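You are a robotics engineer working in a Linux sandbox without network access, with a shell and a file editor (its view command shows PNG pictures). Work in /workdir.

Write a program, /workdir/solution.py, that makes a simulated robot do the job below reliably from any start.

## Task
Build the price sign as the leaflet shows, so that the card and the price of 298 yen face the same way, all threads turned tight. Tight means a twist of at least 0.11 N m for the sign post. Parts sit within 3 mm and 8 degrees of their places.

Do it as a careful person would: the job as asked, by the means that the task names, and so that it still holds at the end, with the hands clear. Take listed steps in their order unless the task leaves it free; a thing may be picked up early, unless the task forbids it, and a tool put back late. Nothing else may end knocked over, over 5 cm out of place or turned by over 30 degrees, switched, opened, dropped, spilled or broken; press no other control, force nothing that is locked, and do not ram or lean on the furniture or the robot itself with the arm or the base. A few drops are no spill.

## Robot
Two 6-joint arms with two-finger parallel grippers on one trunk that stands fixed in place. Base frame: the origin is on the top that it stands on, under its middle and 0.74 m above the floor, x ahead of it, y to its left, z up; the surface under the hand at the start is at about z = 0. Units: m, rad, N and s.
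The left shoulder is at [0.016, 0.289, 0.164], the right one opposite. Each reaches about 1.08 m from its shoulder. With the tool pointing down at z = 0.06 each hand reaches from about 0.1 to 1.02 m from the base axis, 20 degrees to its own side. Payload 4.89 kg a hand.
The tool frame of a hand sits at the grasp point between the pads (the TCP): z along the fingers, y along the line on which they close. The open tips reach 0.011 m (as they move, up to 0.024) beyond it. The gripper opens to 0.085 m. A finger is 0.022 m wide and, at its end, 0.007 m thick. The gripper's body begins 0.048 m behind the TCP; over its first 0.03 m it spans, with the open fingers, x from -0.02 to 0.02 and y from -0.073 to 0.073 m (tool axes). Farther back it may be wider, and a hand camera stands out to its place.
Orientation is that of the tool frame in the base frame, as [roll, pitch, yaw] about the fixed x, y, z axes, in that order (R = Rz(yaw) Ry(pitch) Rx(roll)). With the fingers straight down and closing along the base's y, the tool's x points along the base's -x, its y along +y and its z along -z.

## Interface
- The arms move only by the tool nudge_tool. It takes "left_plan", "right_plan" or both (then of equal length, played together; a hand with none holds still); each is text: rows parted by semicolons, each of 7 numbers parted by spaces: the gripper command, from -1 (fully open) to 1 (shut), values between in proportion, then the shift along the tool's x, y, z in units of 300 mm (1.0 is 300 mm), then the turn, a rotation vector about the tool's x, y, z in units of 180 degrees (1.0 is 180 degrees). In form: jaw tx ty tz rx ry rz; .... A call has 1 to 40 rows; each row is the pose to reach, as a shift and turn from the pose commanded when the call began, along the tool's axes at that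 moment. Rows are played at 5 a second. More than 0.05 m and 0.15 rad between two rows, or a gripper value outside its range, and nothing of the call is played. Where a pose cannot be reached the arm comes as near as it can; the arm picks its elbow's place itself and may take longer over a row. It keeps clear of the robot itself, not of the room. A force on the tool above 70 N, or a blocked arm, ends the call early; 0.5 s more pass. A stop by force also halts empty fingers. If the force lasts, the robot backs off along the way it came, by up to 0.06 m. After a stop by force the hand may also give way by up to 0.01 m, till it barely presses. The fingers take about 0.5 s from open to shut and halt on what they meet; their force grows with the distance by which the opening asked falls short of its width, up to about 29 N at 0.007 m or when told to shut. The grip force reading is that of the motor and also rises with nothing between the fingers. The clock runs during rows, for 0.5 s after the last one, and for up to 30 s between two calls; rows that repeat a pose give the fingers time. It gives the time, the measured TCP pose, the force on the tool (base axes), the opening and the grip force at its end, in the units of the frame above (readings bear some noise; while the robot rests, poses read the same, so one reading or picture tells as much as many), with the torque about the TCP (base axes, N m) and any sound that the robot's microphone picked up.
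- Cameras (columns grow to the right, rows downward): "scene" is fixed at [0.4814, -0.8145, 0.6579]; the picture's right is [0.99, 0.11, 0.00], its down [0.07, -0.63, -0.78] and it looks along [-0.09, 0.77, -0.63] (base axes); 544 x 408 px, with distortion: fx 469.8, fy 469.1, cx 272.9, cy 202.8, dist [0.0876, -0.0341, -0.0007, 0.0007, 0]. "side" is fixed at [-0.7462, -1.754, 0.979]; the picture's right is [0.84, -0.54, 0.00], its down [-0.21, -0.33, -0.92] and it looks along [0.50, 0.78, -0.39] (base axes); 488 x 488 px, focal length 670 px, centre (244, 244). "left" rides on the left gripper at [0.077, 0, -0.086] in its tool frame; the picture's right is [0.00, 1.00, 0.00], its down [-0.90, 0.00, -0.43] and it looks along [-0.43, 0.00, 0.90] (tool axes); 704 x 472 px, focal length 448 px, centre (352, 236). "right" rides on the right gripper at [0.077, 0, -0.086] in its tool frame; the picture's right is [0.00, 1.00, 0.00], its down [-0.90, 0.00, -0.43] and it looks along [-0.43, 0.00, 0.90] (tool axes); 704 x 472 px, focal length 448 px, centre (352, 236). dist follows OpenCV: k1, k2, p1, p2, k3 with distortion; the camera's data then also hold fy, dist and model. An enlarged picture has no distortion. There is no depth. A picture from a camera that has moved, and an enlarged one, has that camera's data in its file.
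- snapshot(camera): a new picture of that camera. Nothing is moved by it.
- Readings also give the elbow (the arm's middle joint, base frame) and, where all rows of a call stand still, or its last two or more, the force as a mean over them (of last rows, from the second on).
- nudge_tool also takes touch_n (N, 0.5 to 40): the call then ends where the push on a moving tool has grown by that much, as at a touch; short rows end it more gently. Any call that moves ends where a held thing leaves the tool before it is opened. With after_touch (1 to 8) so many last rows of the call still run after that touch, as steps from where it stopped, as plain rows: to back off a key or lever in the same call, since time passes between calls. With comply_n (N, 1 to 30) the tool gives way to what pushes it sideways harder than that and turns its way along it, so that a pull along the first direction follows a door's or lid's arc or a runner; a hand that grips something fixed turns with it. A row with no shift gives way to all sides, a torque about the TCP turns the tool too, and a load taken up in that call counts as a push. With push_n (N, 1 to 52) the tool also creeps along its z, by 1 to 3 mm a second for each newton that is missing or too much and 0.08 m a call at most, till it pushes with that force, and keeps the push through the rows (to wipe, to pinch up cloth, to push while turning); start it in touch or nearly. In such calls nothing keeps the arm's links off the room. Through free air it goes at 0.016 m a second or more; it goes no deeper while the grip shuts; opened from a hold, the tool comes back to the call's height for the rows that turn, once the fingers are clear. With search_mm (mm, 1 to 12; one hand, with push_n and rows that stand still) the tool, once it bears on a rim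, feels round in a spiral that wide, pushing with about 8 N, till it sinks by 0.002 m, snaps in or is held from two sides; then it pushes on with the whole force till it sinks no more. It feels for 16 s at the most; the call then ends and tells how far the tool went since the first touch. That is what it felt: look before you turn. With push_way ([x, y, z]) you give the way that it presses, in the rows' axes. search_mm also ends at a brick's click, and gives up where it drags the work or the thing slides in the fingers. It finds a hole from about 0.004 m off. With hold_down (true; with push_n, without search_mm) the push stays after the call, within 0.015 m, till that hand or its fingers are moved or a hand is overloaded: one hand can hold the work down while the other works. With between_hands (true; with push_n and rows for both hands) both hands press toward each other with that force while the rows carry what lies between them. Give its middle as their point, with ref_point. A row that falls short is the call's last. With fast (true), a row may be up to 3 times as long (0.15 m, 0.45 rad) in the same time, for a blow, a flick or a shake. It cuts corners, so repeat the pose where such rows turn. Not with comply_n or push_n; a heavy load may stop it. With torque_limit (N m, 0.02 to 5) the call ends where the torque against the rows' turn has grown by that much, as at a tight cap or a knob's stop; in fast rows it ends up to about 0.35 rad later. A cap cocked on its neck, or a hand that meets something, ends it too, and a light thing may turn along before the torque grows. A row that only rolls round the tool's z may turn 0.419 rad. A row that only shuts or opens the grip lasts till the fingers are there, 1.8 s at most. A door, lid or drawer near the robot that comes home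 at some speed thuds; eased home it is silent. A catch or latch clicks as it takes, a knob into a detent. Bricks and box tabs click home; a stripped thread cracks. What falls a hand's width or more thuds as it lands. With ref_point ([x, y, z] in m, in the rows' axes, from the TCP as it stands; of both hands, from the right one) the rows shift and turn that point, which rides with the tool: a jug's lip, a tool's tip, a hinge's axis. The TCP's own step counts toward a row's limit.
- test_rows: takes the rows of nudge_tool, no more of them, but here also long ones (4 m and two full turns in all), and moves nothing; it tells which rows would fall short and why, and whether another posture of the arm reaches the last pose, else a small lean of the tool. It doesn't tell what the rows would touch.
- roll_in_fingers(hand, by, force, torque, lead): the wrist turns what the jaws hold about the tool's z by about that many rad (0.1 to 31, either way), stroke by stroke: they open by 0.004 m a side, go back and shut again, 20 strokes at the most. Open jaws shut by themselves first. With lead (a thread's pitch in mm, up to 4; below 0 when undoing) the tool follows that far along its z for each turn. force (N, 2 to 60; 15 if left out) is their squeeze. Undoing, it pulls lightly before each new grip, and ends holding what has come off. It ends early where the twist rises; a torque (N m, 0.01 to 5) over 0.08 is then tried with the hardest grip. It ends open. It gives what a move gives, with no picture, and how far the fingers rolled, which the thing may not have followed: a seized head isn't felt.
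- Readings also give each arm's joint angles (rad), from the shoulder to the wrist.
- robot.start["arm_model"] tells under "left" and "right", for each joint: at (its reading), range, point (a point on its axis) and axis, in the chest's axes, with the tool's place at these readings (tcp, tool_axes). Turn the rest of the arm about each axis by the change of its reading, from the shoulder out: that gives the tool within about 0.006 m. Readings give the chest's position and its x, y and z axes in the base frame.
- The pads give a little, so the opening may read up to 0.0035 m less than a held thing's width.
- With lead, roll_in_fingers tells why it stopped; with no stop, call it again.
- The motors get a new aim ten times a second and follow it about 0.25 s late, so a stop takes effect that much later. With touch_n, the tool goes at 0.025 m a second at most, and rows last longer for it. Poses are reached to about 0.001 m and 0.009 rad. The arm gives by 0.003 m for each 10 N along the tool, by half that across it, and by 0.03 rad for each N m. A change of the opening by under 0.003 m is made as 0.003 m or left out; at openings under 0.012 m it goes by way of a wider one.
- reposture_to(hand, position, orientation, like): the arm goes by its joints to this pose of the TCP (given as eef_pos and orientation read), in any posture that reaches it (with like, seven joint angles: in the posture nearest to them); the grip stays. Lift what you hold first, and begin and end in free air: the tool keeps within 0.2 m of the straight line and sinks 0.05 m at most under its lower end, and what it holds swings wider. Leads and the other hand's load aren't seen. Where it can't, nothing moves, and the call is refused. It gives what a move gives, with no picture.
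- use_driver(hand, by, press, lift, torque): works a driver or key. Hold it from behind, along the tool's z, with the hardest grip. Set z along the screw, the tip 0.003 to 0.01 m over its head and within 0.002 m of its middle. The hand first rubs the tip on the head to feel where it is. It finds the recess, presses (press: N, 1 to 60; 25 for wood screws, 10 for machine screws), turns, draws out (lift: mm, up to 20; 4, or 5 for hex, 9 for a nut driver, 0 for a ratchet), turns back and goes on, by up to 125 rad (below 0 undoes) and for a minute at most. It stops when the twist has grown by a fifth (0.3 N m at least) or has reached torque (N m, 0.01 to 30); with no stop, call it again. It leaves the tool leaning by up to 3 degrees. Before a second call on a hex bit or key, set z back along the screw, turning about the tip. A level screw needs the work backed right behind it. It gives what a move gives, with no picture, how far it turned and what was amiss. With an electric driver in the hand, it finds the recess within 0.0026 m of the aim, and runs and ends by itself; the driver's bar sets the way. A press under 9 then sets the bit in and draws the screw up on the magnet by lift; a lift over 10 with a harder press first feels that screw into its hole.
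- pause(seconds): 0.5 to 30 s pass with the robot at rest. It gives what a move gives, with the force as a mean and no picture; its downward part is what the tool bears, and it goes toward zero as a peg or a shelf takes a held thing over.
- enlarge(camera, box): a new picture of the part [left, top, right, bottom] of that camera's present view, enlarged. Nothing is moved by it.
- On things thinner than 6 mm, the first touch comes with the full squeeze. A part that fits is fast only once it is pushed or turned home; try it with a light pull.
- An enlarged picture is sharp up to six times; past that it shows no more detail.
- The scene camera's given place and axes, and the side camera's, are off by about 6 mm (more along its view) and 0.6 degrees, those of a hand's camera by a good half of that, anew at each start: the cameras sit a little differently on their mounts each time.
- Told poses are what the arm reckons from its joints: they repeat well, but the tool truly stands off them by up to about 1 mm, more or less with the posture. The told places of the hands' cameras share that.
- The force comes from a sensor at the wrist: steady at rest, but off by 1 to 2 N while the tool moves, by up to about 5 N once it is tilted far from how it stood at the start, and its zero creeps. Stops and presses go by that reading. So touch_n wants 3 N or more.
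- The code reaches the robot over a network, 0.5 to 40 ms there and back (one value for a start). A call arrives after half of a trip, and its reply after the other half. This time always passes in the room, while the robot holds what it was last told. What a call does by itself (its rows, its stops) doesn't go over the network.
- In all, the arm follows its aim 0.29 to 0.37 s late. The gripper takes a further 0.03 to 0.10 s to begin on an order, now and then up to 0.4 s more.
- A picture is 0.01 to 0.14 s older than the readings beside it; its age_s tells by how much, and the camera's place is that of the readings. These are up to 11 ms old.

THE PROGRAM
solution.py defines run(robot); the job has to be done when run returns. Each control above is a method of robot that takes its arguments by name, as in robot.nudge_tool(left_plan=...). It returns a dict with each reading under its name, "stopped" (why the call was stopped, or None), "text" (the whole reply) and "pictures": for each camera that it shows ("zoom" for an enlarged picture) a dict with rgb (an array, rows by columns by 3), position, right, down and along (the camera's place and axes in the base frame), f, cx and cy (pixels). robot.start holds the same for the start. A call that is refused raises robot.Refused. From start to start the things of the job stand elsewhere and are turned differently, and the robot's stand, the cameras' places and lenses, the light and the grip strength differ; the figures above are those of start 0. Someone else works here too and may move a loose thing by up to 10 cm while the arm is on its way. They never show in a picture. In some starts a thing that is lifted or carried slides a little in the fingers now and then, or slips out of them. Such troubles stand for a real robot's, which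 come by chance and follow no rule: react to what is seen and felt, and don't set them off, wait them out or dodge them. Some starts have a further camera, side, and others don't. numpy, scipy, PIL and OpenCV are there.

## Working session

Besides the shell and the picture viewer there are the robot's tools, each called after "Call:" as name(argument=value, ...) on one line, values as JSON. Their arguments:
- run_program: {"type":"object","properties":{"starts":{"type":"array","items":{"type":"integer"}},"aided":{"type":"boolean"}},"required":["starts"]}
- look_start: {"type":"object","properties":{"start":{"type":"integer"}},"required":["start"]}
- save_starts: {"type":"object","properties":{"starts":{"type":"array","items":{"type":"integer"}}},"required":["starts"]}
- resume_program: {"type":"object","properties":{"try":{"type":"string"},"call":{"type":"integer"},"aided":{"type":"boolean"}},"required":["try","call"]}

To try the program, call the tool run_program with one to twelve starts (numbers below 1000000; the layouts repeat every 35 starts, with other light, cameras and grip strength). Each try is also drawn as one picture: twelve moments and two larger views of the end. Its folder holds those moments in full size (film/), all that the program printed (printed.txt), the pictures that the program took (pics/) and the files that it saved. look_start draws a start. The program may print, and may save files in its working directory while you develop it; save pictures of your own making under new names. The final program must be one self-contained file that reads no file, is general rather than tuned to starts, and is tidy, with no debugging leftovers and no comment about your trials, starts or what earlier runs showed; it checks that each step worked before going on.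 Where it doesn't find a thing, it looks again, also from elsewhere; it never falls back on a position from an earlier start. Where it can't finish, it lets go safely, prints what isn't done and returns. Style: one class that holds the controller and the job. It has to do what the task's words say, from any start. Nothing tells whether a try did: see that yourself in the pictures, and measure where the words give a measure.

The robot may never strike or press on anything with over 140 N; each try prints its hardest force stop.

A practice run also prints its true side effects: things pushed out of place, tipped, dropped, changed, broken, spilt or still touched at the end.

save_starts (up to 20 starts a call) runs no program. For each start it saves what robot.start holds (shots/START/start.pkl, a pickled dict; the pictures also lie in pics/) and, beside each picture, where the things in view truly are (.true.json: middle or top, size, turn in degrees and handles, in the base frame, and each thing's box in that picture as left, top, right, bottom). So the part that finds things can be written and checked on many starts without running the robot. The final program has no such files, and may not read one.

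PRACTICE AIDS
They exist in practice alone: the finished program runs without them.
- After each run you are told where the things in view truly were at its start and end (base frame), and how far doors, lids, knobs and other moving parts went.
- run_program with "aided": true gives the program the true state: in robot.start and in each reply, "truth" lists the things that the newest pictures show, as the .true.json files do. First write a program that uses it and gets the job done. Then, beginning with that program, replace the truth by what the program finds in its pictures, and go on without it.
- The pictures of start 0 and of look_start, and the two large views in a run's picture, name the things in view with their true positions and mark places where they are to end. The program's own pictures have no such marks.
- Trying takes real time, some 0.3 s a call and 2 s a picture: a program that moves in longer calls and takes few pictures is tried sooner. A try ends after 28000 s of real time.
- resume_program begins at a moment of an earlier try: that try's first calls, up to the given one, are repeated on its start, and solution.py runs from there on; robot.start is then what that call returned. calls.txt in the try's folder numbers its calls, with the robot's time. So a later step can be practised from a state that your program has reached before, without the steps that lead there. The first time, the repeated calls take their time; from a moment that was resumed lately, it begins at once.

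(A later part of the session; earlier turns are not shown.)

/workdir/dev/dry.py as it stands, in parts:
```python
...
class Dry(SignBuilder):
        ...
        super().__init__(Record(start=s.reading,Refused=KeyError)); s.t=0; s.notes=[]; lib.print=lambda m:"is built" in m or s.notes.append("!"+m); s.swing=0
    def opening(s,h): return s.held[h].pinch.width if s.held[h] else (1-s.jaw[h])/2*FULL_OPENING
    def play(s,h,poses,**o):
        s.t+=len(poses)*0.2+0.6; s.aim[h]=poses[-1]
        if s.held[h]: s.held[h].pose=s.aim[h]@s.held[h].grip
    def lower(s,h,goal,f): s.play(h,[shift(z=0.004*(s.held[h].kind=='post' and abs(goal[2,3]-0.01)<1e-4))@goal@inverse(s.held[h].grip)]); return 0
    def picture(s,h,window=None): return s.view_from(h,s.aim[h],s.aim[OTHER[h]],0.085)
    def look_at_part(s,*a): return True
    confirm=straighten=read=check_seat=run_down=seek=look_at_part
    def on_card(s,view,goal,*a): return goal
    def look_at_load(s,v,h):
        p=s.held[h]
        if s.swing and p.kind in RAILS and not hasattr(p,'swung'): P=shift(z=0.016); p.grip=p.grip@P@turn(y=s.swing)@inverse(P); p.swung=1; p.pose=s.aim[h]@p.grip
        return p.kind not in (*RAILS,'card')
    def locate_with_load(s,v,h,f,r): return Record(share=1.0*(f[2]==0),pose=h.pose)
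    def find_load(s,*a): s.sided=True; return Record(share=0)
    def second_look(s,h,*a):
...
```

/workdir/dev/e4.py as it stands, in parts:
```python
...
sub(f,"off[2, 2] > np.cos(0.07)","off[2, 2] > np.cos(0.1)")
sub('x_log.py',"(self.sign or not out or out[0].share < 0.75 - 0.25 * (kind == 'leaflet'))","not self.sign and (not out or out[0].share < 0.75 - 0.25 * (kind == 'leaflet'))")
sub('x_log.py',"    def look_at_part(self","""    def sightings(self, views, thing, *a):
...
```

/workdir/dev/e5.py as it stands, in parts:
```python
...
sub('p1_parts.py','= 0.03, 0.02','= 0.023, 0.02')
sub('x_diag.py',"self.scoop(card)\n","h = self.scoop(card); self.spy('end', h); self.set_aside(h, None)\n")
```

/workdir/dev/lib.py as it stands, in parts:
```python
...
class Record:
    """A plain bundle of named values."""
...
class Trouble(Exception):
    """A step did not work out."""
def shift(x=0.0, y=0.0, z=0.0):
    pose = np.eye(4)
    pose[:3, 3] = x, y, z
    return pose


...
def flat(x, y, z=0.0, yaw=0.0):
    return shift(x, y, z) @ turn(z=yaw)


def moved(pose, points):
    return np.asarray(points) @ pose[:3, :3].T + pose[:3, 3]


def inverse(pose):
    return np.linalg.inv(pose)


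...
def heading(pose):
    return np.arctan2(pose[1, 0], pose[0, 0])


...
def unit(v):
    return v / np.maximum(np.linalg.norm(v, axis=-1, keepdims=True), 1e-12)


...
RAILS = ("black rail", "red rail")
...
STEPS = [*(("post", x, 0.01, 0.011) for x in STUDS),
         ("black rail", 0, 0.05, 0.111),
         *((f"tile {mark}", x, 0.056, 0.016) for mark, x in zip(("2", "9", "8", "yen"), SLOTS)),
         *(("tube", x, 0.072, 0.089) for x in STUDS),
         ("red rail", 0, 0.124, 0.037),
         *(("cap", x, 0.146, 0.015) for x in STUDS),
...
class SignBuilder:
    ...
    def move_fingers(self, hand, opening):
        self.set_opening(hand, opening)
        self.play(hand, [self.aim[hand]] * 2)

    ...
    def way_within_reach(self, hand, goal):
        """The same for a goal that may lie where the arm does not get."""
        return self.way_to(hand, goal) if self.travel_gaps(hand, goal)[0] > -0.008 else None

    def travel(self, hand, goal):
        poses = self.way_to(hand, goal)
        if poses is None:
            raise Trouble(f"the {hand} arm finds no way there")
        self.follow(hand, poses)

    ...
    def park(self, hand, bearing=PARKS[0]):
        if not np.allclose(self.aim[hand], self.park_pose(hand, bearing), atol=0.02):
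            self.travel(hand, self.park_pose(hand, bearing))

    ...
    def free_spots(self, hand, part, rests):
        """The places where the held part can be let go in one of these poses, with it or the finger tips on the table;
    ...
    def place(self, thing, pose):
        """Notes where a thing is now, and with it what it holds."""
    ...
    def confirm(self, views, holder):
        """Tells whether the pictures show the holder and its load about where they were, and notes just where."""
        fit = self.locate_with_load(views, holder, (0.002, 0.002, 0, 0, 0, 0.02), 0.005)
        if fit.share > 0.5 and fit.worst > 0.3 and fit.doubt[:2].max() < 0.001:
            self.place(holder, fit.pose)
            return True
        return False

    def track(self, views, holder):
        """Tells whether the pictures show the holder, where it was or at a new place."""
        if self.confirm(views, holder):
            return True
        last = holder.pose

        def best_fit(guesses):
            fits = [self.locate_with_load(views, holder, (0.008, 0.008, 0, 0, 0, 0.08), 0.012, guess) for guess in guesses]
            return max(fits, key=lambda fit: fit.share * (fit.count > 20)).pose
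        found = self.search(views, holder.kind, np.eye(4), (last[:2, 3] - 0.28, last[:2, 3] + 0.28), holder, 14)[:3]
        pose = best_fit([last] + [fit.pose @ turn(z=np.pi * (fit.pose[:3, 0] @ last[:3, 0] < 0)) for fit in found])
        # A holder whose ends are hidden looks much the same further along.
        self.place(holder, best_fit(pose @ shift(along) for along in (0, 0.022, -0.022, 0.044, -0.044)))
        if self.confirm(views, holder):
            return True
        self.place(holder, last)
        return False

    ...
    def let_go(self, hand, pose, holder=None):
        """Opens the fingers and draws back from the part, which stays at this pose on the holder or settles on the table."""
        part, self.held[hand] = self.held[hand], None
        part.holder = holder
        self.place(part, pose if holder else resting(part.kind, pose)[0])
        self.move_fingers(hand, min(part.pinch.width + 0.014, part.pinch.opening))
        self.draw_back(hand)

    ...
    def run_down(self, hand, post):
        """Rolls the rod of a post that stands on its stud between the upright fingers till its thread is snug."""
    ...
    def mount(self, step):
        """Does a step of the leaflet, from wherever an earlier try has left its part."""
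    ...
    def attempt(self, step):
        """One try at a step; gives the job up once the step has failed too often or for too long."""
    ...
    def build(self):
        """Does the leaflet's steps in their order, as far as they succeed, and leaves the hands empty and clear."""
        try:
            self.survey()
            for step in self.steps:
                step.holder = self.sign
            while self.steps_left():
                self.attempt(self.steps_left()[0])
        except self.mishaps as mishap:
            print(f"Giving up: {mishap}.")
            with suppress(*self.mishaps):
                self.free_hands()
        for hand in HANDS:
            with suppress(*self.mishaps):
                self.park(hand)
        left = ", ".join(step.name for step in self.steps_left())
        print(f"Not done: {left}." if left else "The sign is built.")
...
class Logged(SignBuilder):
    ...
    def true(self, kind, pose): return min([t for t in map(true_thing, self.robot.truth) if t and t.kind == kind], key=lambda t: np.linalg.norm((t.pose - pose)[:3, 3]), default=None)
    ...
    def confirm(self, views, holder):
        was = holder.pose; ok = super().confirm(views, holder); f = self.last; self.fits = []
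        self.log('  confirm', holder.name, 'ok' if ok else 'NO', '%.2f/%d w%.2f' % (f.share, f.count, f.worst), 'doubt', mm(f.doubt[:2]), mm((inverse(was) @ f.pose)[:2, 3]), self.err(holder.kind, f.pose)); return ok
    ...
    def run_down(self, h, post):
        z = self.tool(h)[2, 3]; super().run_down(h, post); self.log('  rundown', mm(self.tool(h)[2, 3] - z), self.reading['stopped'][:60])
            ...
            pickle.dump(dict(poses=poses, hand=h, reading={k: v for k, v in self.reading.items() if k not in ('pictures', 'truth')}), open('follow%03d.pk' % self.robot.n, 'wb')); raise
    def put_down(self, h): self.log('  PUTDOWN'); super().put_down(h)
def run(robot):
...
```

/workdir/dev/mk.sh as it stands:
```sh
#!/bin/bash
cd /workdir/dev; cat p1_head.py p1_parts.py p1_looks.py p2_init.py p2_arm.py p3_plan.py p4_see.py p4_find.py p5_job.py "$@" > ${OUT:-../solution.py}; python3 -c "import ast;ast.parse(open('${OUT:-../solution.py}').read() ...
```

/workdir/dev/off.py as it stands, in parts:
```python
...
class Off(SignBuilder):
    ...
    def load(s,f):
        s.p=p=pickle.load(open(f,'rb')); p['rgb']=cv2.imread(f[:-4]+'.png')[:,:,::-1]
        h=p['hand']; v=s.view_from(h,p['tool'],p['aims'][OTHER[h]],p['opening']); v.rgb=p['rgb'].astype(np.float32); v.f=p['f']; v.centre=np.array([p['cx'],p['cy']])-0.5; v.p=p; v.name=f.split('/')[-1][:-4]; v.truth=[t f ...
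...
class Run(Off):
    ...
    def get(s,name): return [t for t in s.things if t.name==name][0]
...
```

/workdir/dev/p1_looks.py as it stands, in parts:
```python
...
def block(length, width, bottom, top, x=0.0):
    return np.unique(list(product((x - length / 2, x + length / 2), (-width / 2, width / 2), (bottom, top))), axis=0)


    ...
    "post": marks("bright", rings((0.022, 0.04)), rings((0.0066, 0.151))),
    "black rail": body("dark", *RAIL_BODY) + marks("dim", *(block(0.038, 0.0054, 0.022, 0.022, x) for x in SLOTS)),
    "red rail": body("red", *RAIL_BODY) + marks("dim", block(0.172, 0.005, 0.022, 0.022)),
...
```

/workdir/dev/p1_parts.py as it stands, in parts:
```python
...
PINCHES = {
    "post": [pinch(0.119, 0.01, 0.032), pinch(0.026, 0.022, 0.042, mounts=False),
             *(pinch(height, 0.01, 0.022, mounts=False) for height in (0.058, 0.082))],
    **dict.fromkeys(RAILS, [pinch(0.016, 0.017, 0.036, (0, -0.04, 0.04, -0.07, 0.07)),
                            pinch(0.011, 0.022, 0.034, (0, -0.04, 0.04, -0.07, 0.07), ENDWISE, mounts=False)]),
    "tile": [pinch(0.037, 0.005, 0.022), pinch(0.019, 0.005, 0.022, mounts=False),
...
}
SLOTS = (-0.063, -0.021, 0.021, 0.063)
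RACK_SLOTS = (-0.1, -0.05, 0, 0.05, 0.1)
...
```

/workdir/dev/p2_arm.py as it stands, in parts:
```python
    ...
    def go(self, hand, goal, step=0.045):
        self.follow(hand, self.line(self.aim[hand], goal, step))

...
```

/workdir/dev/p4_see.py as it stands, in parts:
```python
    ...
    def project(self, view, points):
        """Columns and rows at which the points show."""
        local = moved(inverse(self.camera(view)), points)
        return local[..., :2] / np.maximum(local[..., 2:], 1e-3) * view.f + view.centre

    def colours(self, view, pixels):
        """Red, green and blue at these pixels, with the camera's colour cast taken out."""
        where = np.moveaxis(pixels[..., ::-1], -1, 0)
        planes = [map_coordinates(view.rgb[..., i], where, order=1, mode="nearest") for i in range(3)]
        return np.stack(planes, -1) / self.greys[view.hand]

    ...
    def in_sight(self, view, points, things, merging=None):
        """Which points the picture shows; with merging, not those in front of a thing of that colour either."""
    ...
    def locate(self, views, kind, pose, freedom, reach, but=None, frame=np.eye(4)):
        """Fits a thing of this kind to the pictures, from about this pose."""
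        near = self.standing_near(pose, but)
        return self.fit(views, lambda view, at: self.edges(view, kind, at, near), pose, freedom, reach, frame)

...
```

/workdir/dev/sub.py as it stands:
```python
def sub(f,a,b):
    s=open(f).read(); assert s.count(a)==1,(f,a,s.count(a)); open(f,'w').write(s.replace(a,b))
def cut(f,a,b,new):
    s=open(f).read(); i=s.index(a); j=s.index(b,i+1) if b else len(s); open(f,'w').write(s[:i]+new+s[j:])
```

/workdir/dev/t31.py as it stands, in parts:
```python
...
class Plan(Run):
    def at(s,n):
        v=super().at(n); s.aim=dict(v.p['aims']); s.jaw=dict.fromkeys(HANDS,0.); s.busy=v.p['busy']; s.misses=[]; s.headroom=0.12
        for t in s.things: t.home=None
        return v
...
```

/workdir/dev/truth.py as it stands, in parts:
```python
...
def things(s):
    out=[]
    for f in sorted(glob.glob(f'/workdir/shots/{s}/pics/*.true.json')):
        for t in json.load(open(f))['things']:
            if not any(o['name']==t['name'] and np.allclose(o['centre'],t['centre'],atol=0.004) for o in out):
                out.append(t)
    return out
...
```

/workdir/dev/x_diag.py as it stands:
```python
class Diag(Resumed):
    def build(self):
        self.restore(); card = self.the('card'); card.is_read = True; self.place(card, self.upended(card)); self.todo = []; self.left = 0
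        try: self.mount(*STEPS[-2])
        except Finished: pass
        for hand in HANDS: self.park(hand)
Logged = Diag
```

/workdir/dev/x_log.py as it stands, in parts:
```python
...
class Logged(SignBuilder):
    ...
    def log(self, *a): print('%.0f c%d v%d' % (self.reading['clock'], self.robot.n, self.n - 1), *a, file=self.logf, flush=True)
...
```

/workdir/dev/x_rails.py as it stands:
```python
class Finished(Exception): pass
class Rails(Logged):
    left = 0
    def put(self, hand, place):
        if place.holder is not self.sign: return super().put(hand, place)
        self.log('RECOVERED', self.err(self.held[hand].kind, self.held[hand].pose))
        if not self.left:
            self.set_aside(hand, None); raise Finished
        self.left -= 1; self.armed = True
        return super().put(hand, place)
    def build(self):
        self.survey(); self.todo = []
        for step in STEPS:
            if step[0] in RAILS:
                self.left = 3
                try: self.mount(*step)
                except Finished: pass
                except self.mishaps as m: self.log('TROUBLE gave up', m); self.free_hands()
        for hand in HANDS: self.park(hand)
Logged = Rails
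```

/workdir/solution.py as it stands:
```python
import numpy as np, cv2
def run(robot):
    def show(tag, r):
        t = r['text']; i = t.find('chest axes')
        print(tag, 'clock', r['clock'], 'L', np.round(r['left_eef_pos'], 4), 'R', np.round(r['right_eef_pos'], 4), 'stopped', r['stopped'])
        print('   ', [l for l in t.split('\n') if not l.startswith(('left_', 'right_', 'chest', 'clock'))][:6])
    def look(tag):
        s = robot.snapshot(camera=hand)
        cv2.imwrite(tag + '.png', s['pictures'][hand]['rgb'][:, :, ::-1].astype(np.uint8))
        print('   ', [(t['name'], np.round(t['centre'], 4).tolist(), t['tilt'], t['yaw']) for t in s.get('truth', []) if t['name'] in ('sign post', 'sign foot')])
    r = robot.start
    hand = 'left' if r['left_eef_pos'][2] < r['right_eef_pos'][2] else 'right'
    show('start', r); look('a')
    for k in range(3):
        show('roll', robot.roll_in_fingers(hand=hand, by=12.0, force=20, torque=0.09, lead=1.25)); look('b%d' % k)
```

```bash
cd /workdir/dev; python3 - <<'EOF'
from sub import *
sub('p4_find.py','''        """Tells whether the pictures show the holder, where it was or at a new place."""
        if self.confirm(views, holder):
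            return True
''','''        """Tells whether the pictures show the holder where it was, or two or more of them at a new place."""
        if self.confirm(views, holder):
            return True
        if len(views) < 2:
            return False
''')
sub('dry.py',"confirm=straighten=read=check_seat=run_down=seek=look_at_part","confirm=straighten=read=sits=seek=look_at_part\n    def run_down(s,h,p): p.is_snug=True")
for f in ('x_card.py','x_diag.py'): sub(f,"try: self.mount(*STEPS[-2])","try: self.only(self.steps[-2])")
sub('x_rails.py',"for step in STEPS:\n            if step[0] in RAILS:","for step in self.steps:\n            if step.name in RAILS:")
sub('x_rails.py',"self.mount(*step)","self.only(step)")
sub('x_log.py',"    def put_down(self, h):","""    def only(self, step):
        step.holder = self.sign
        while not step.is_done: self.attempt(step)
    def put_down(self, h):""")
EOF
OUT=lib.py ./mk.sh x_log.py; (timeout 570 python3 dry.py 0 $(seq 0 2 34) > o0.txt 2>&1 &) ; timeout 570 python3 dry.py 0 $(seq 1 2 33) > o1.txt 2>&1; sleep 3; cat o0.txt o1.txt | sort -n | cut -c1-200; grep -h -i "press" ../runs/041_start351/printed.txt | head -3 | cut -c1-400
```

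```text
0 ok cpu 30 flag:lB0
1 ok cpu 27 tile 2:rB12; tile 9:rB0; tile 8:rB24 gap -0.006 up-other
2 ok cpu 27 cap:lB0
3 ok cpu 34 tile 8:rB0; tile yen:rB12 ASIDE; tile yen:rB0; flag:lB0
4 ok cpu 28 tile 2:rB12; tile 9:rB0; tile 8:rB24
5 ok cpu 25 black rail:l54 ASIDE
6 ok cpu 29 black rail:rB0
7 ok cpu 25 
8 ok cpu 35 black rail:rB0; cap:lB0; flag:lB0
9 ok cpu 31 black rail:rB0; cap:lB0
10 ok cpu 28 
11 ok cpu 31 tile yen:rB12 ASIDE; tile yen:rB0; cap:lB0
12 ok cpu 28 cap:lB0
13 ok cpu 30 flag:lB0
14 ok cpu 30 tile yen:rB0; red rail:lB0
15 ok cpu 28 black rail:rB0; cap:lB12
16 ok cpu 28 red rail:lB0
17 ok cpu 35 tile 2:rB0; red rail:l0 ASIDE
18 ok cpu 30 
19 ok cpu 25 flag:lB0
20 ok cpu 28 cap:lB0
21 ok cpu 33 flag:r36 ASIDE gap -0.008 at-self
22 ok cpu 32 tile yen:l36 ASIDE
23 ok cpu 29 tile 2:rB0; tile 9:rB0; red rail:lB0
24 ok cpu 30 red rail:lB0 ASIDE
25 ok cpu 26 
26 ok cpu 34 black rail:rB0
27 ok cpu 34 cap:lB12
28 ok cpu 35 
29 ok cpu 35 cap:lB0; cap:lB12
30 ok cpu 34 black rail:rB0
31 ok cpu 35 cap:lB0
32 ok cpu 30 
33 ok cpu 35 tile 2:rB0; tile 8:rB0; tile yen:rB24 ASIDE; tile yen:rB0
```

```bash
cd /workdir/dev; tail -2 o0.txt | cut -c1-150; grep -c . p5_job.py; grep -n "len(views) < 2" p4_find.py; ./mk.sh x_log.py; tail -12 ../solution.py | cut -c1-200; cat ../runs/041_start351/printed.txt | cut -c1-300 | head
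```

```text
32 ok cpu 30 
34 ok cpu 36 tile 2:rB0; tile 8:rB12; cap:l0 gap 0.001 up-red rail; cap:lB0
560
254:        if len(views) < 2:
            pickle.dump(dict(poses=poses, hand=h, reading={k: v for k, v in self.reading.items() if k not in ('pictures', 'truth')}), open('follow%03d.pk' % self.robot.n, 'wb')); raise
    def only(self, step):
        step.holder = self.sign
        while not step.is_done: self.attempt(step)
    def put_down(self, h): self.log('  PUTDOWN'); super().put_down(h)
def run(robot):
    b = Logged(robot); show = print
    globals()['print'] = lambda *a, **k: show(*a, **k) if k else b.log('TROUBLE' if 'is built' not in a[0] else 'BUILT', *a)
    try: b.build(); b.log('DONE cpu %.0f' % time.process_time())
    except Exception:
        b.log('FAIL', traceback.format_exc().splitlines()[-1], [l.split(', in ')[-1] + l.split('line')[1].split(',')[0] for l in traceback.format_exc().splitlines() if ', in ' in l])
        robot.pause(seconds=1); b.tag = 'fail'; b.picture(b.busy)
```

```bash
cd /workdir/dev; ./mk.sh p6_run.py; python3 tidy.py; cp ../solution.py bak/final2.py; wc -l ../solution.py; tail -4 ../solution.py
```

```text
unused ['run']
attrs never read set()
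2021 lines; longest 137 over 140: 0 over 120: 84
[]
2021 ../solution.py
        print(f"Not done: {left}." if left else "The sign is built.")

def run(robot):
    SignBuilder(robot).build()
```

Call:
run_program(starts=[397,398])

```text
start 397: the program ran to its end; ended at 934 s after 374 calls; force stops 0; side effects: none; picture: runs/043_start397/film.png
truly, at the start (base frame, m): spacer tube middle [0.346, -0.322, 0.026], turned -18.0 degrees; red end cap middle [0.152, -0.267, 0.013], turned -3.0 degrees; spacer tube middle [0.386, -0.164, 0.026], turned 23.0 degrees; red end cap middle [0.447, -0.362, 0.013], turned 4.0 degrees; black price rail middle [0.269, -0.104, 0.011], turned 98.0 degrees; red card rail middle [0.165, -0.009, 0.011], turned -82.0 degrees; yen tile middle [0.303, 0.412, 0.034], turned -85.0 degrees; eight tile middle [0.312, 0.312, 0.034], turned -85.0 degrees; two tile middle [0.316, 0.263, 0.034], turned -85.0 degrees; nine tile middle [0.32, 0.213, 0.034], turned -85.0 degrees; croquette card middle [0.432, 0.298, 0.051], turned -103.0 degrees; orange offer flag middle [0.455, -0.472, 0.033], turned 6.0 degrees; sign post middle [0.471, -0.189, 0.088], turned 92.0 degrees; sign post middle [0.474, -0.269, 0.088], turned 92.0 degrees; price sign leaflet middle [0.64, -0.259, 0.133], turned -84.0 degrees; peg block middle [0.472, -0.229, 0.012], turned -88.0 degrees
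truly, at the end (base frame, m): spacer tube middle [0.359, -0.094, 0.098], turned 12.0 degrees; red end cap middle [0.366, 0.116, 0.159], turned -5.0 degrees; spacer tube middle [0.365, 0.116, 0.098], turned -11.0 degrees; red end cap middle [0.359, -0.094, 0.159], turned -28.0 degrees; black price rail middle [0.362, 0.011, 0.061], turned 88.0 degrees; red card rail middle [0.362, 0.011, 0.135], turned -92.0 degrees; yen tile middle [0.361, -0.054, 0.084], turned -92.0 degrees; eight tile middle [0.362, -0.011, 0.084], turned -92.0 degrees; two tile middle [0.365, 0.075, 0.084], turned -92.0 degrees; nine tile middle [0.363, 0.032, 0.084], turned -92.0 degrees; croquette card middle [0.362, 0.012, 0.175], turned -92.0 degrees; orange offer flag middle [0.362, 0.011, 0.241], turned 89.0 degrees; sign post middle [0.365, 0.116, 0.086], turned 119.0 degrees; sign post middle [0.359, -0.094, 0.086], turned 89.0 degrees; tasting cup middle [0.344, -0.78, 0.025], turned 90.0 degrees; tasting cup middle [0.262, -0.78, 0.025], turned 90.0 degrees
The sign is built.

start 398: the program ran to its end; ended at 910 s after 403 calls; force stops 0; side effects: none; picture: runs/043_start398/film.png
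truly, at the start (base frame, m): spacer tube middle [0.465, 0.072, 0.026], turned -172.0 degrees; red end cap middle [0.368, -0.191, 0.013], turned 17.0 degrees; spacer tube middle [0.343, -0.236, 0.026], turned 9.0 degrees; red end cap middle [0.239, -0.189, 0.013], turned 5.0 degrees; black price rail middle [0.125, 0.14, 0.011], turned 103.0 degrees; red card rail middle [0.046, -0.188, 0.011], turned 98.0 degrees; yen tile middle [0.338, 0.444, 0.034], turned -100.0 degrees; eight tile middle [0.32, 0.345, 0.034], turned -100.0 degrees; two tile middle [0.311, 0.296, 0.034], turned -100.0 degrees; nine tile middle [0.303, 0.247, 0.034], turned -100.0 degrees; croquette card middle [0.463, 0.261, 0.051], turned -72.0 degrees; orange offer flag middle [0.229, -0.3, 0.033], turned -178.0 degrees; sign post middle [0.433, -0.181, 0.088], turned 101.0 degrees; sign post middle [0.448, -0.26, 0.088], turned 101.0 degrees; price sign leaflet middle [0.64, -0.192, 0.133], turned -96.0 degrees; peg block middle [0.441, -0.221, 0.012], turned -79.0 degrees
truly, at the end (base frame, m): spacer tube middle [0.359, 0.115, 0.098], turned 159.0 degrees; red end cap middle [0.36, 0.116, 0.159], turned -43.0 degrees; spacer tube middle [0.36, -0.095, 0.098], turned 41.0 degrees; red end cap middle [0.36, -0.095, 0.159], turned -25.0 degrees; black price rail middle [0.36, 0.011, 0.061], turned 90.0 degrees; red card rail middle [0.36, 0.01, 0.135], turned 90.0 degrees; yen tile middle [0.36, -0.053, 0.084], turned -90.0 degrees; eight tile middle [0.36, -0.011, 0.084], turned -90.0 degrees; two tile middle [0.36, 0.076, 0.084], turned -90.0 degrees; nine tile middle [0.36, 0.032, 0.084], turned -90.0 degrees; croquette card middle [0.36, 0.01, 0.175], turned -90.0 degrees; orange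 offer flag middle [0.36, 0.011, 0.241], turned 90.0 degrees; sign post middle [0.36, 0.115, 0.086], turned 86.0 degrees; sign post middle [0.36, -0.095, 0.086], turned 90.0 degrees; tasting cup middle [0.344, -0.78, 0.025], turned 90.0 degrees; tasting cup middle [0.262, -0.78, 0.025], turned 90.0 degrees
The sign is built.
```

```bash
cd /workdir/dev; cat > t55.py <<'EOF'
from t31 import *
import collections
g=collections.defaultdict(list)
for run in sorted(glob.glob('/workdir/runs/02[89]_*')+glob.glob('/workdir/runs/030*')+glob.glob('/workdir/runs/041*')):
    fs=sorted(glob.glob(run+'/v*redrail_side.pkl'))
    if not fs: continue
    T=pickle.load(open(fs[-1],'rb'))['truth'] or []
    rail=[t for t in T if t['name']=='black price rail']; posts=[t for t in T if t['name']=='sign post']
    if not rail or len(posts)<2: continue
    a,b=sorted((np.array(p['centre']) for p in posts),key=lambda p:-p[1]); u=unit(b-a); c=(a+b)/2
    for t in T:
        if 'tile' in t['name'] and 'rack' not in t['name'] and t['centre'][2]>0.07 or t['name']=='black price rail': g[t['name']].append((np.array(t['centre'])-c)@u*1e3)
for k,v in g.items(): print(k,len(v),np.round(np.percentile(v,[0,25,50,75,100]),1))
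EOF
python3 t55.py; python3 - <<'EOF'
import json,glob
f=sorted(glob.glob('/workdir/shots/0/pics/*.true.json'))[0]
d=json.load(open(f)); print(type(d)); 
for t in (d if isinstance(d,list) else d.get('things',[])):
    if 'rail' in t['name'] or 'two' in t['name'] or 'foot' in t['name']: print(t)
EOF
```

```text
black price rail 21 [-1. -1. -1.  0.  1.]
yen tile 21 [63. 63. 64. 64. 66.]
eight tile 21 [20. 21. 21. 21. 22.]
two tile 21 [-66. -65. -65. -65. -63.]
nine tile 21 [-23. -22. -22. -22. -21.]
<class 'dict'>
{'name': 'black price rail', 'centre': [0.102, 0.205, 0.011], 'size': [0.235, 0.025, 0.022], 'yaw': -38.0, 'tilt': 0, 'foot_top_z': [0.0, 0.022]}
{'name': 'red card rail', 'centre': [0.159, -0.022, 0.011], 'size': [0.235, 0.025, 0.022], 'yaw': -102.0, 'tilt': 0, 'foot_top_z': [0.0, 0.022]}
{'name': 'two tile', 'centre': [0.257, 0.214, 0.034], 'size': [0.036, 0.005, 0.056], 'yaw': -102.0, 'tilt': 0, 'foot_top_z': [0.006, 0.062]}
```

View /workdir/runs/043_start398/film.png

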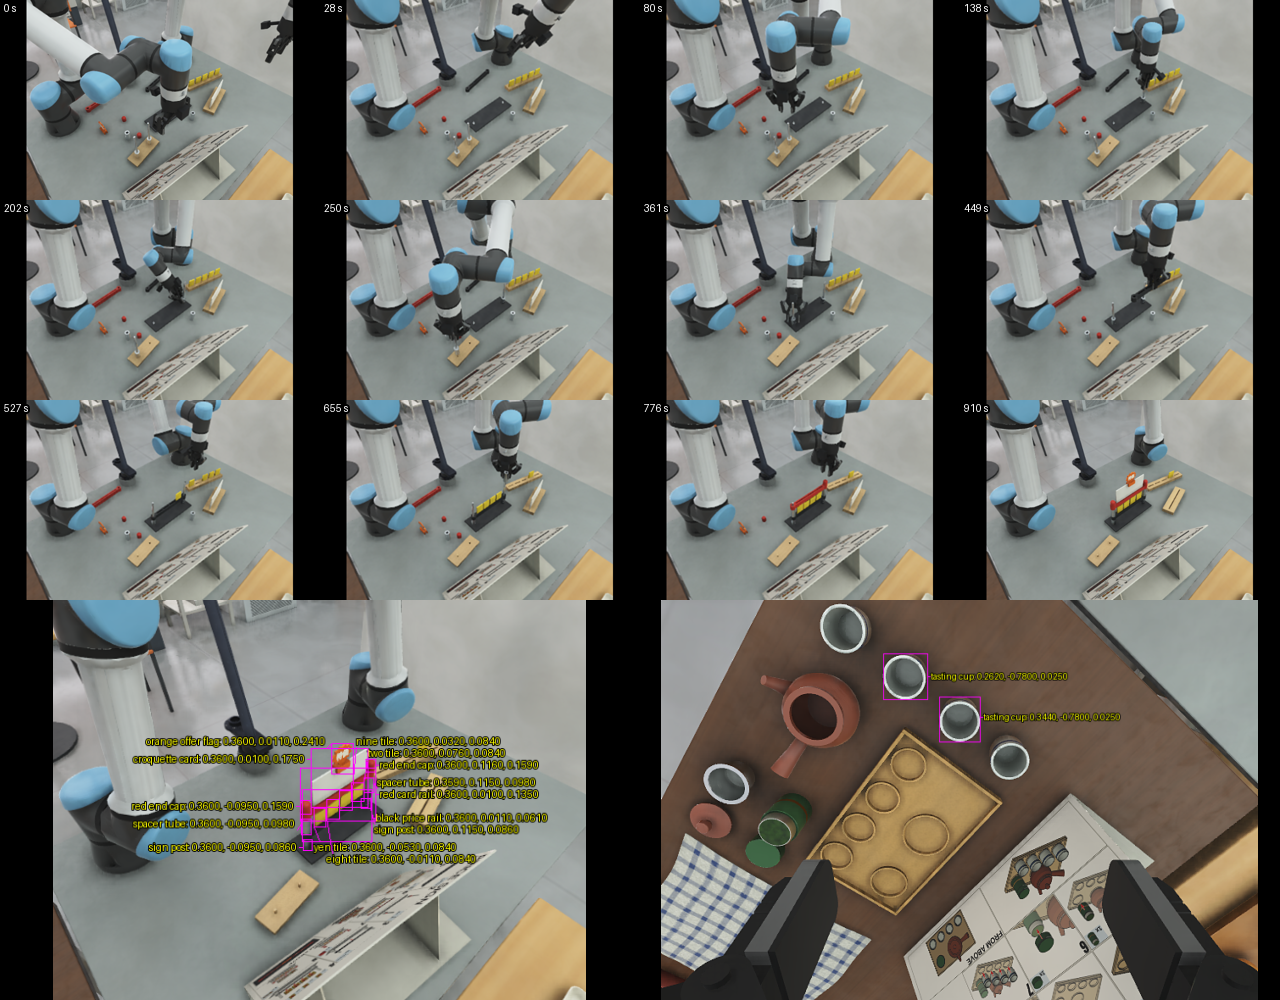

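```bash
cd /workdir/dev; cat > t56.py <<'EOF'
from t31 import *
xs=np.arange(-0.1,0.1,0.0001); rows=[]
for run in sorted(glob.glob('/workdir/runs/02[89]_*')+glob.glob('/workdir/runs/041*')):
    r=Plan(run); ns=[int(f.split('/v')[-1][:3]) for f in r.files if 'tile2_held' in f or 'blackrail_look' in f or 'blackrail_after' in f]
    for n in ns[:4]:
        v=r.at(n); rail=r.get('black rail'); tr=[t for t in v.truth if t.kind=='black rail']
        if not tr or tr[0].tilt>0 or v.p['held'] and v.p['held']['name']=='black rail': continue
        pose=flat(*tr[0].centre[:2],tr[0].centre[2]-0.011,heading(tr[0].pose))
        pose=r.locate([v],'black rail',pose,(0.001,0.001,0,0,0,0.01),0.002,rail).pose
        pts=np.stack([moved(pose,np.c_[xs,np.full(len(xs),y),np.full(len(xs),0.022)]) for y in (-0.001,0,0.001)])
        seen=r.in_sight(v,pts[1],[t for t in r.things if t is not rail]); prof=r.colours(v,r.project(v,pts)).mean((0,2))
        d=gaussian_filter1d(prof,4,order=1); e=[]
        for s in SLOTS:
            for side in (-1,1):
                m=np.abs(xs-(s*43/42+side*0.019))<0.003
                e.append(xs[m][(side*d[m]).argmax()]*1e3 if seen[m].all() and (side*d[m]).max()>0.0015 else np.nan)
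        rows.append(e)
rows=np.array(rows); print(len(rows),np.isfinite(rows).sum(0)); print(np.nanmedian(rows,0))
print('bars',np.nanmedian(rows[:,2::2]-rows[:,1:-1:2],0),'slots',np.nanmedian(rows[:,1::2]-rows[:,::2],0),'pitch',np.nanmedian(rows[:,2:]-rows[:,:-2],0))
EOF
python3 t56.py 2>&1 | tail -4; grep -h -A1 "tile.*_held\|lowered" ../runs/02[89]*/log.txt | grep -c FELT; grep -h "SEAT tile" ../runs/02[89]*/log.txt | wc -l
```

```text
110 [ 40 100 100 103 104 101 101  36]
[-82.55 -45.5  -40.    -2.9    2.8   40.    45.4   82.4 ]
bars [5.7 5.7 5.5] slots [37.25 37.   37.1  37.1 ] pitch [42.6 42.7 42.7 42.8 42.6 42.4]
118
82
```

```bash
cd /workdir/dev; python3 - <<'EOF'
from sub import *
sub('p1_parts.py',"SLOTS = (-0.063, -0.021, 0.021, 0.063)","SLOTS = (-0.0642, -0.0214, 0.0214, 0.0642)")
sub('p1_looks.py',"block(0.038, 0.0054, 0.022, 0.022, x) for x in SLOTS","block(0.0373, 0.0054, 0.022, 0.022, x) for x in SLOTS")
EOF
cat > x_lose.py <<'EOF'
class Loser(Logged):
    def survey(self):
        super().survey(); self.rng = np.random.default_rng(int(self.things[1].pose[0, 3] * 1e6)); self.tip = self.fail = True
        self.lose = {8: int(self.rng.choice([3, 5, 7, 8])), 12: int(self.rng.choice([10, 11]))}
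    def take(self, part, target):
        if part.kind == 'post' and self.tip:
            self.tip = False; hold = PINCHES['post'][0]; frame = hold.frame; hold.frame = shift(z=0.148)
            try: return super().take(part, target)
            finally: part.pinch = Record(**vars(hold)); hold.frame = frame
        return super().take(part, target)
    def run_down(self, hand, post):
        if self.fail and self.steps[0].is_done:
            self.fail = False; self.move_fingers(hand, 0.02); raise Trouble('FORCED no run-down')
        super().run_down(hand, post)
    def mount(self, step):
        super().mount(step); index = self.steps.index(step)
        if index in self.lose:
            victim = self.steps[self.lose.pop(index)]; part = victim.part; state = dict(vars(part)); self.log('REMOVING', part.name)
            hand, _ = self.take(part, victim); self.go(hand, shift(z=victim.entry) @ self.aim[hand], 0.01)
            spot = next(p for p in self.free_spots(hand, part, [np.eye(4)]) if self.way_within_reach(hand, shift(z=0.05) @ p.seat @ inverse(part.grip)))
            self.travel(hand, shift(z=0.05) @ spot.seat @ inverse(part.grip)); self.let_go(hand, spot.seat)
            vars(part).update(state); part.pose = self.sign.pose @ part.seat; self.park(hand)
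Logged = Loser
EOF
./mk.sh x_log.py x_lose.py
```

```text
(no output)
```

Call:
run_program(starts=[351,356,359,360,204], aided=true)

```text
start 351: the program ran to its end; ended at 1666 s after 620 calls; force stops 0; side effects: none; picture: runs/044_start351/film.png
truly, at the start (base frame, m): spacer tube middle [0.141, -0.2, 0.026], turned -151.0 degrees; red end cap middle [0.122, 0.128, 0.013], turned 9.0 degrees; spacer tube middle [0.187, 0.076, 0.026], turned -74.0 degrees; red end cap middle [0.38, -0.367, 0.013], turned -15.0 degrees; black price rail middle [0.016, 0.214, 0.011], turned 72.0 degrees; red card rail middle [0.207, -0.197, 0.011], turned -89.0 degrees; yen tile middle [0.27, 0.527, 0.034], turned -102.0 degrees; eight tile middle [0.249, 0.429, 0.034], turned -102.0 degrees; two tile middle [0.238, 0.381, 0.034], turned -102.0 degrees; nine tile middle [0.228, 0.332, 0.034], turned -102.0 degrees; croquette card middle [0.502, 0.392, 0.051], turned -92.0 degrees; orange offer flag middle [0.349, -0.306, 0.033], turned 156.0 degrees; sign post middle [0.34, -0.088, 0.088], turned 83.0 degrees; sign post middle [0.33, -0.167, 0.088], turned 83.0 degrees; price sign leaflet middle [0.531, -0.1, 0.133], turned -88.0 degrees; card rack middle [0.503, 0.392, 0.01], turned -92.0 degrees
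truly, at the end (base frame, m): spacer tube middle [0.31, 0.006, 0.098], turned -164.0 degrees; red end cap middle [0.308, 0.216, 0.159], turned -21.0 degrees; spacer tube middle [0.308, 0.216, 0.098], turned -74.0 degrees; red end cap middle [0.197, 0.045, 0.013], turned 166.0 degrees; black price rail middle [0.309, 0.111, 0.061], turned -89.0 degrees; red card rail middle [0.309, 0.112, 0.135], turned -90.0 degrees; yen tile middle [0.31, 0.046, 0.084], turned -89.0 degrees; eight tile middle [0.31, 0.089, 0.084], turned -89.0 degrees; two tile middle [0.308, 0.175, 0.084], turned -89.0 degrees; nine tile middle [0.309, 0.132, 0.084], turned -90.0 degrees; croquette card middle [0.309, 0.112, 0.175], turned -89.0 degrees; orange offer flag middle [0.31, 0.112, 0.241], turned -90.0 degrees; sign post middle [0.308, 0.216, 0.086], turned 120.0 degrees; sign post middle [0.31, 0.006, 0.086], turned 121.0 degrees; tasting cup middle [0.294, -0.68, 0.025], turned 90.0 degrees; tasting cup middle [0.376, -0.68, 0.025], turned 90.0 degrees

start 356: the program ran to its end; ended at 1655 s after 613 calls; force stops 0; side effects: none; picture: runs/044_start356/film.png
truly, at the start (base frame, m): spacer tube middle [0.306, -0.256, 0.026], turned 98.0 degrees; red end cap middle [0.439, -0.278, 0.013], turned -179.0 degrees; spacer tube middle [0.371, -0.331, 0.026], turned -123.0 degrees; red end cap middle [0.294, -0.094, 0.013], turned -112.0 degrees; black price rail middle [0.241, 0.335, 0.011], turned -87.0 degrees; red card rail middle [0.445, 0.189, 0.011], turned -86.0 degrees; yen tile middle [0.35, 0.526, 0.034], turned -92.0 degrees; eight tile middle [0.346, 0.426, 0.034], turned -92.0 degrees; two tile middle [0.344, 0.376, 0.034], turned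 -92.0 degrees; nine tile middle [0.342, 0.326, 0.034], turned -92.0 degrees; croquette card middle [0.436, 0.429, 0.051], turned -87.0 degrees; orange offer flag middle [0.294, -0.323, 0.033], turned -50.0 degrees; sign post middle [0.414, -0.134, 0.088], turned 114.0 degrees; sign post middle [0.446, -0.207, 0.088], turned 114.0 degrees; price sign leaflet middle [0.639, -0.103, 0.133], turned -87.0 degrees; card rack middle [0.437, 0.429, 0.01], turned -87.0 degrees
truly, at the end (base frame, m): spacer tube middle [0.36, 0.215, 0.098], turned 134.0 degrees; red end cap middle [0.227, 0.041, 0.013], turned -149.0 degrees; spacer tube middle [0.359, 0.006, 0.098], turned -46.0 degrees; red end cap middle [0.36, 0.216, 0.159], turned -142.0 degrees; black price rail middle [0.359, 0.11, 0.061], turned 90.0 degrees; red card rail middle [0.36, 0.11, 0.135], turned -90.0 degrees; yen tile middle [0.359, 0.045, 0.084], turned -90.0 degrees; eight tile middle [0.359, 0.089, 0.084], turned -90.0 degrees; two tile middle [0.359, 0.175, 0.084], turned -90.0 degrees; nine tile middle [0.359, 0.131, 0.084], turned -90.0 degrees; croquette card middle [0.36, 0.11, 0.175], turned -90.0 degrees; orange offer flag middle [0.36, 0.109, 0.241], turned 90.0 degrees; sign post middle [0.36, 0.215, 0.086], turned 155.0 degrees; sign post middle [0.359, 0.005, 0.086], turned 120.0 degrees; tasting cup middle [0.344, -0.68, 0.025], turned 90.0 degrees; clay teapot middle [0.193, -0.807, 0.032], turned 0.0 degrees

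start 359: the program ran to its end; ended at 1107 s after 429 calls; force stops 0; side effects: none; picture: runs/044_start359/film.png
truly, at the start (base frame, m): spacer tube middle [0.202, -0.014, 0.026], turned 139.0 degrees; red end cap middle [0.315, -0.358, 0.013], turned 141.0 degrees; spacer tube middle [0.192, 0.098, 0.026], turned 144.0 degrees; red end cap middle [0.252, -0.319, 0.013], turned 135.0 degrees; black price rail middle [0.163, 0.254, 0.011], turned 74.0 degrees; red card rail middle [0.27, -0.062, 0.011], turned -88.0 degrees; yen tile middle [0.302, 0.479, 0.034], turned -83.0 degrees; eight tile middle [0.314, 0.38, 0.034], turned -83.0 degrees; two tile middle [0.321, 0.33, 0.034], turned -83.0 degrees; nine tile middle [0.327, 0.28, 0.034], turned -83.0 degrees; croquette card middle [0.517, 0.216, 0.051], turned -124.0 degrees; orange offer flag middle [0.368, -0.391, 0.033], turned -65.0 degrees; sign post middle [0.394, -0.176, 0.088], turned 71.0 degrees; sign post middle [0.368, -0.251, 0.088], turned 71.0 degrees; price sign leaflet middle [0.586, -0.178, 0.133], turned -94.0 degrees; card rack middle [0.518, 0.216, 0.01], turned -124.0 degrees
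truly, at the end (base frame, m): spacer tube middle [0.36, -0.045, 0.098], turned 138.0 degrees; red end cap middle [0.248, 0.086, 0.013], turned 168.0 degrees; spacer tube middle [0.36, 0.165, 0.098], turned 144.0 degrees; red end cap middle [0.359, 0.165, 0.159], turned 105.0 degrees; black price rail middle [0.359, 0.06, 0.061], turned 90.0 degrees; red card rail middle [0.359, 0.06, 0.135], turned -90.0 degrees; yen tile middle [0.359, -0.004, 0.084], turned -90.0 degrees; eight tile middle [0.171, 0.04, 0.003], turned 90.0 degrees; two tile middle [0.36, 0.125, 0.084], turned -90.0 degrees; nine tile middle [0.36, 0.082, 0.084], turned -90.0 degrees; croquette card middle [0.36, 0.06, 0.175], turned -90.0 degrees; orange offer flag middle [0.36, 0.059, 0.241], turned 90.0 degrees; sign post middle [0.359, 0.165, 0.086], turned 90.0 degrees; sign post middle [0.359, -0.045, 0.086], turned 120.0 degrees; tasting cup middle [0.344, -0.73, 0.025], turned 90.0 degrees; tasting cup middle [0.262, -0.73, 0.025], turned 90.0 degrees

start 360: the program ran to its end; ended at 2228 s after 717 calls; force stops 0; side effects: none; picture: runs/044_start360/film.png
truly, at the start (base frame, m): spacer tube middle [0.4, -0.409, 0.026], turned -91.0 degrees; red end cap middle [0.147, -0.206, 0.013], turned -91.0 degrees; spacer tube middle [0.492, -0.477, 0.026], turned 24.0 degrees; red end cap middle [0.506, -0.272, 0.013], turned 16.0 degrees; black price rail middle [0.459, -0.054, 0.011], turned -83.0 degrees; red card rail middle [0.171, -0.094, 0.011], turned 31.0 degrees; yen tile middle [0.303, 0.29, 0.034], turned -98.0 degrees; eight tile middle [0.289, 0.191, 0.034], turned -98.0 degrees; two tile middle [0.282, 0.142, 0.034], turned -98.0 degrees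; nine tile middle [0.275, 0.092, 0.034], turned -98.0 degrees; croquette card middle [0.488, 0.193, 0.051], turned -100.0 degrees; orange offer flag middle [0.33, -0.6, 0.033], turned 0.0 degrees; sign post middle [0.301, -0.354, 0.088], turned 92.0 degrees; sign post middle [0.304, -0.434, 0.088], turned 92.0 degrees; price sign leaflet middle [0.643, -0.203, 0.133], turned -91.0 degrees; card rack middle [0.489, 0.192, 0.01], turned -100.0 degrees
truly, at the end (base frame, m): spacer tube middle [0.362, 0.013, 0.098], turned -33.0 degrees; red end cap middle [0.318, 0.063, 0.011], turned -34.0 degrees; spacer tube middle [0.356, -0.197, 0.098], turned 112.0 degrees; red end cap middle [0.356, -0.197, 0.159], turned -76.0 degrees; black price rail middle [0.359, -0.092, 0.061], turned -91.0 degrees; red card rail middle [0.359, -0.092, 0.135], turned 89.0 degrees; yen tile middle [0.358, -0.157, 0.084], turned -91.0 degrees; eight tile middle [0.358, -0.113, 0.084], turned -92.0 degrees; two tile middle [0.361, -0.028, 0.084], turned -91.0 degrees; nine tile middle [0.36, -0.071, 0.084], turned -91.0 degrees; croquette card middle [0.361, -0.091, 0.175], turned -91.0 degrees; orange offer flag middle [0.33, -0.6, 0.033], turned 0.0 degrees; sign post middle [0.361, 0.013, 0.086], turned 147.0 degrees; sign post middle [0.356, -0.197, 0.086], turned 150.0 degrees; tasting cup middle [0.344, -0.88, 0.025], turned 90.0 degrees; tasting cup middle [0.262, -0.88, 0.025], turned 90.0 degrees

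start 204: the program ran to its end; ended at 2021 s after 801 calls; force stops 1, the hardest at 70 N; side effects: none; picture: runs/044_start204/film.png
truly, at the start (base frame, m): spacer tube middle [0.145, -0.175, 0.026], turned -44.0 degrees; red end cap middle [0.198, -0.311, 0.013], turned -62.0 degrees; spacer tube middle [0.279, -0.266, 0.026], turned 6.0 degrees; red end cap middle [0.234, -0.378, 0.013], turned -24.0 degrees; black price rail middle [0.243, 0.103, 0.011], turned 89.0 degrees; red card rail middle [0.169, 0.033, 0.011], turned 93.0 degrees; yen tile middle [0.306, 0.41, 0.034], turned -89.0 degrees; eight tile middle [0.308, 0.31, 0.034], turned -89.0 degrees; two tile middle [0.309, 0.26, 0.034], turned -89.0 degrees; nine tile middle [0.31, 0.21, 0.034], turned -89.0 degrees; croquette card middle [0.427, 0.286, 0.051], turned -60.0 degrees; orange offer flag middle [0.395, -0.52, 0.033], turned -115.0 degrees; sign post middle [0.373, -0.206, 0.088], turned 104.0 degrees; sign post middle [0.392, -0.284, 0.088], turned 104.0 degrees; price sign leaflet middle [0.637, -0.187, 0.133], turned -83.0 degrees; peg block middle [0.382, -0.245, 0.012], turned -76.0 degrees
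truly, at the end (base frame, m): spacer tube middle [0.36, 0.115, 0.098], turned -45.0 degrees; red end cap middle [0.36, 0.115, 0.159], turned -63.0 degrees; spacer tube middle [0.358, -0.094, 0.098], turned -48.0 degrees; red end cap middle [0.237, 0.03, 0.013], turned 69.0 degrees; black price rail middle [0.359, 0.011, 0.061], turned 90.0 degrees; red card rail middle [0.359, 0.011, 0.135], turned 89.0 degrees; yen tile middle [0.359, -0.054, 0.084], turned -91.0 degrees; eight tile middle [0.359, -0.011, 0.084], turned -90.0 degrees; two tile middle [0.36, 0.075, 0.084], turned -90.0 degrees; nine tile middle [0.359, 0.032, 0.084], turned -90.0 degrees; croquette card middle [0.36, 0.01, 0.175], turned -91.0 degrees; orange offer flag middle [0.36, 0.01, 0.241], turned 90.0 degrees; sign post middle [0.36, 0.115, 0.086], turned 120.0 degrees; sign post middle [0.358, -0.095, 0.086], turned 90.0 degrees; tasting cup middle [0.344, -0.78, 0.025], turned 90.0 degrees; tasting cup middle [0.262, -0.78, 0.025], turned 90.0 degrees
```

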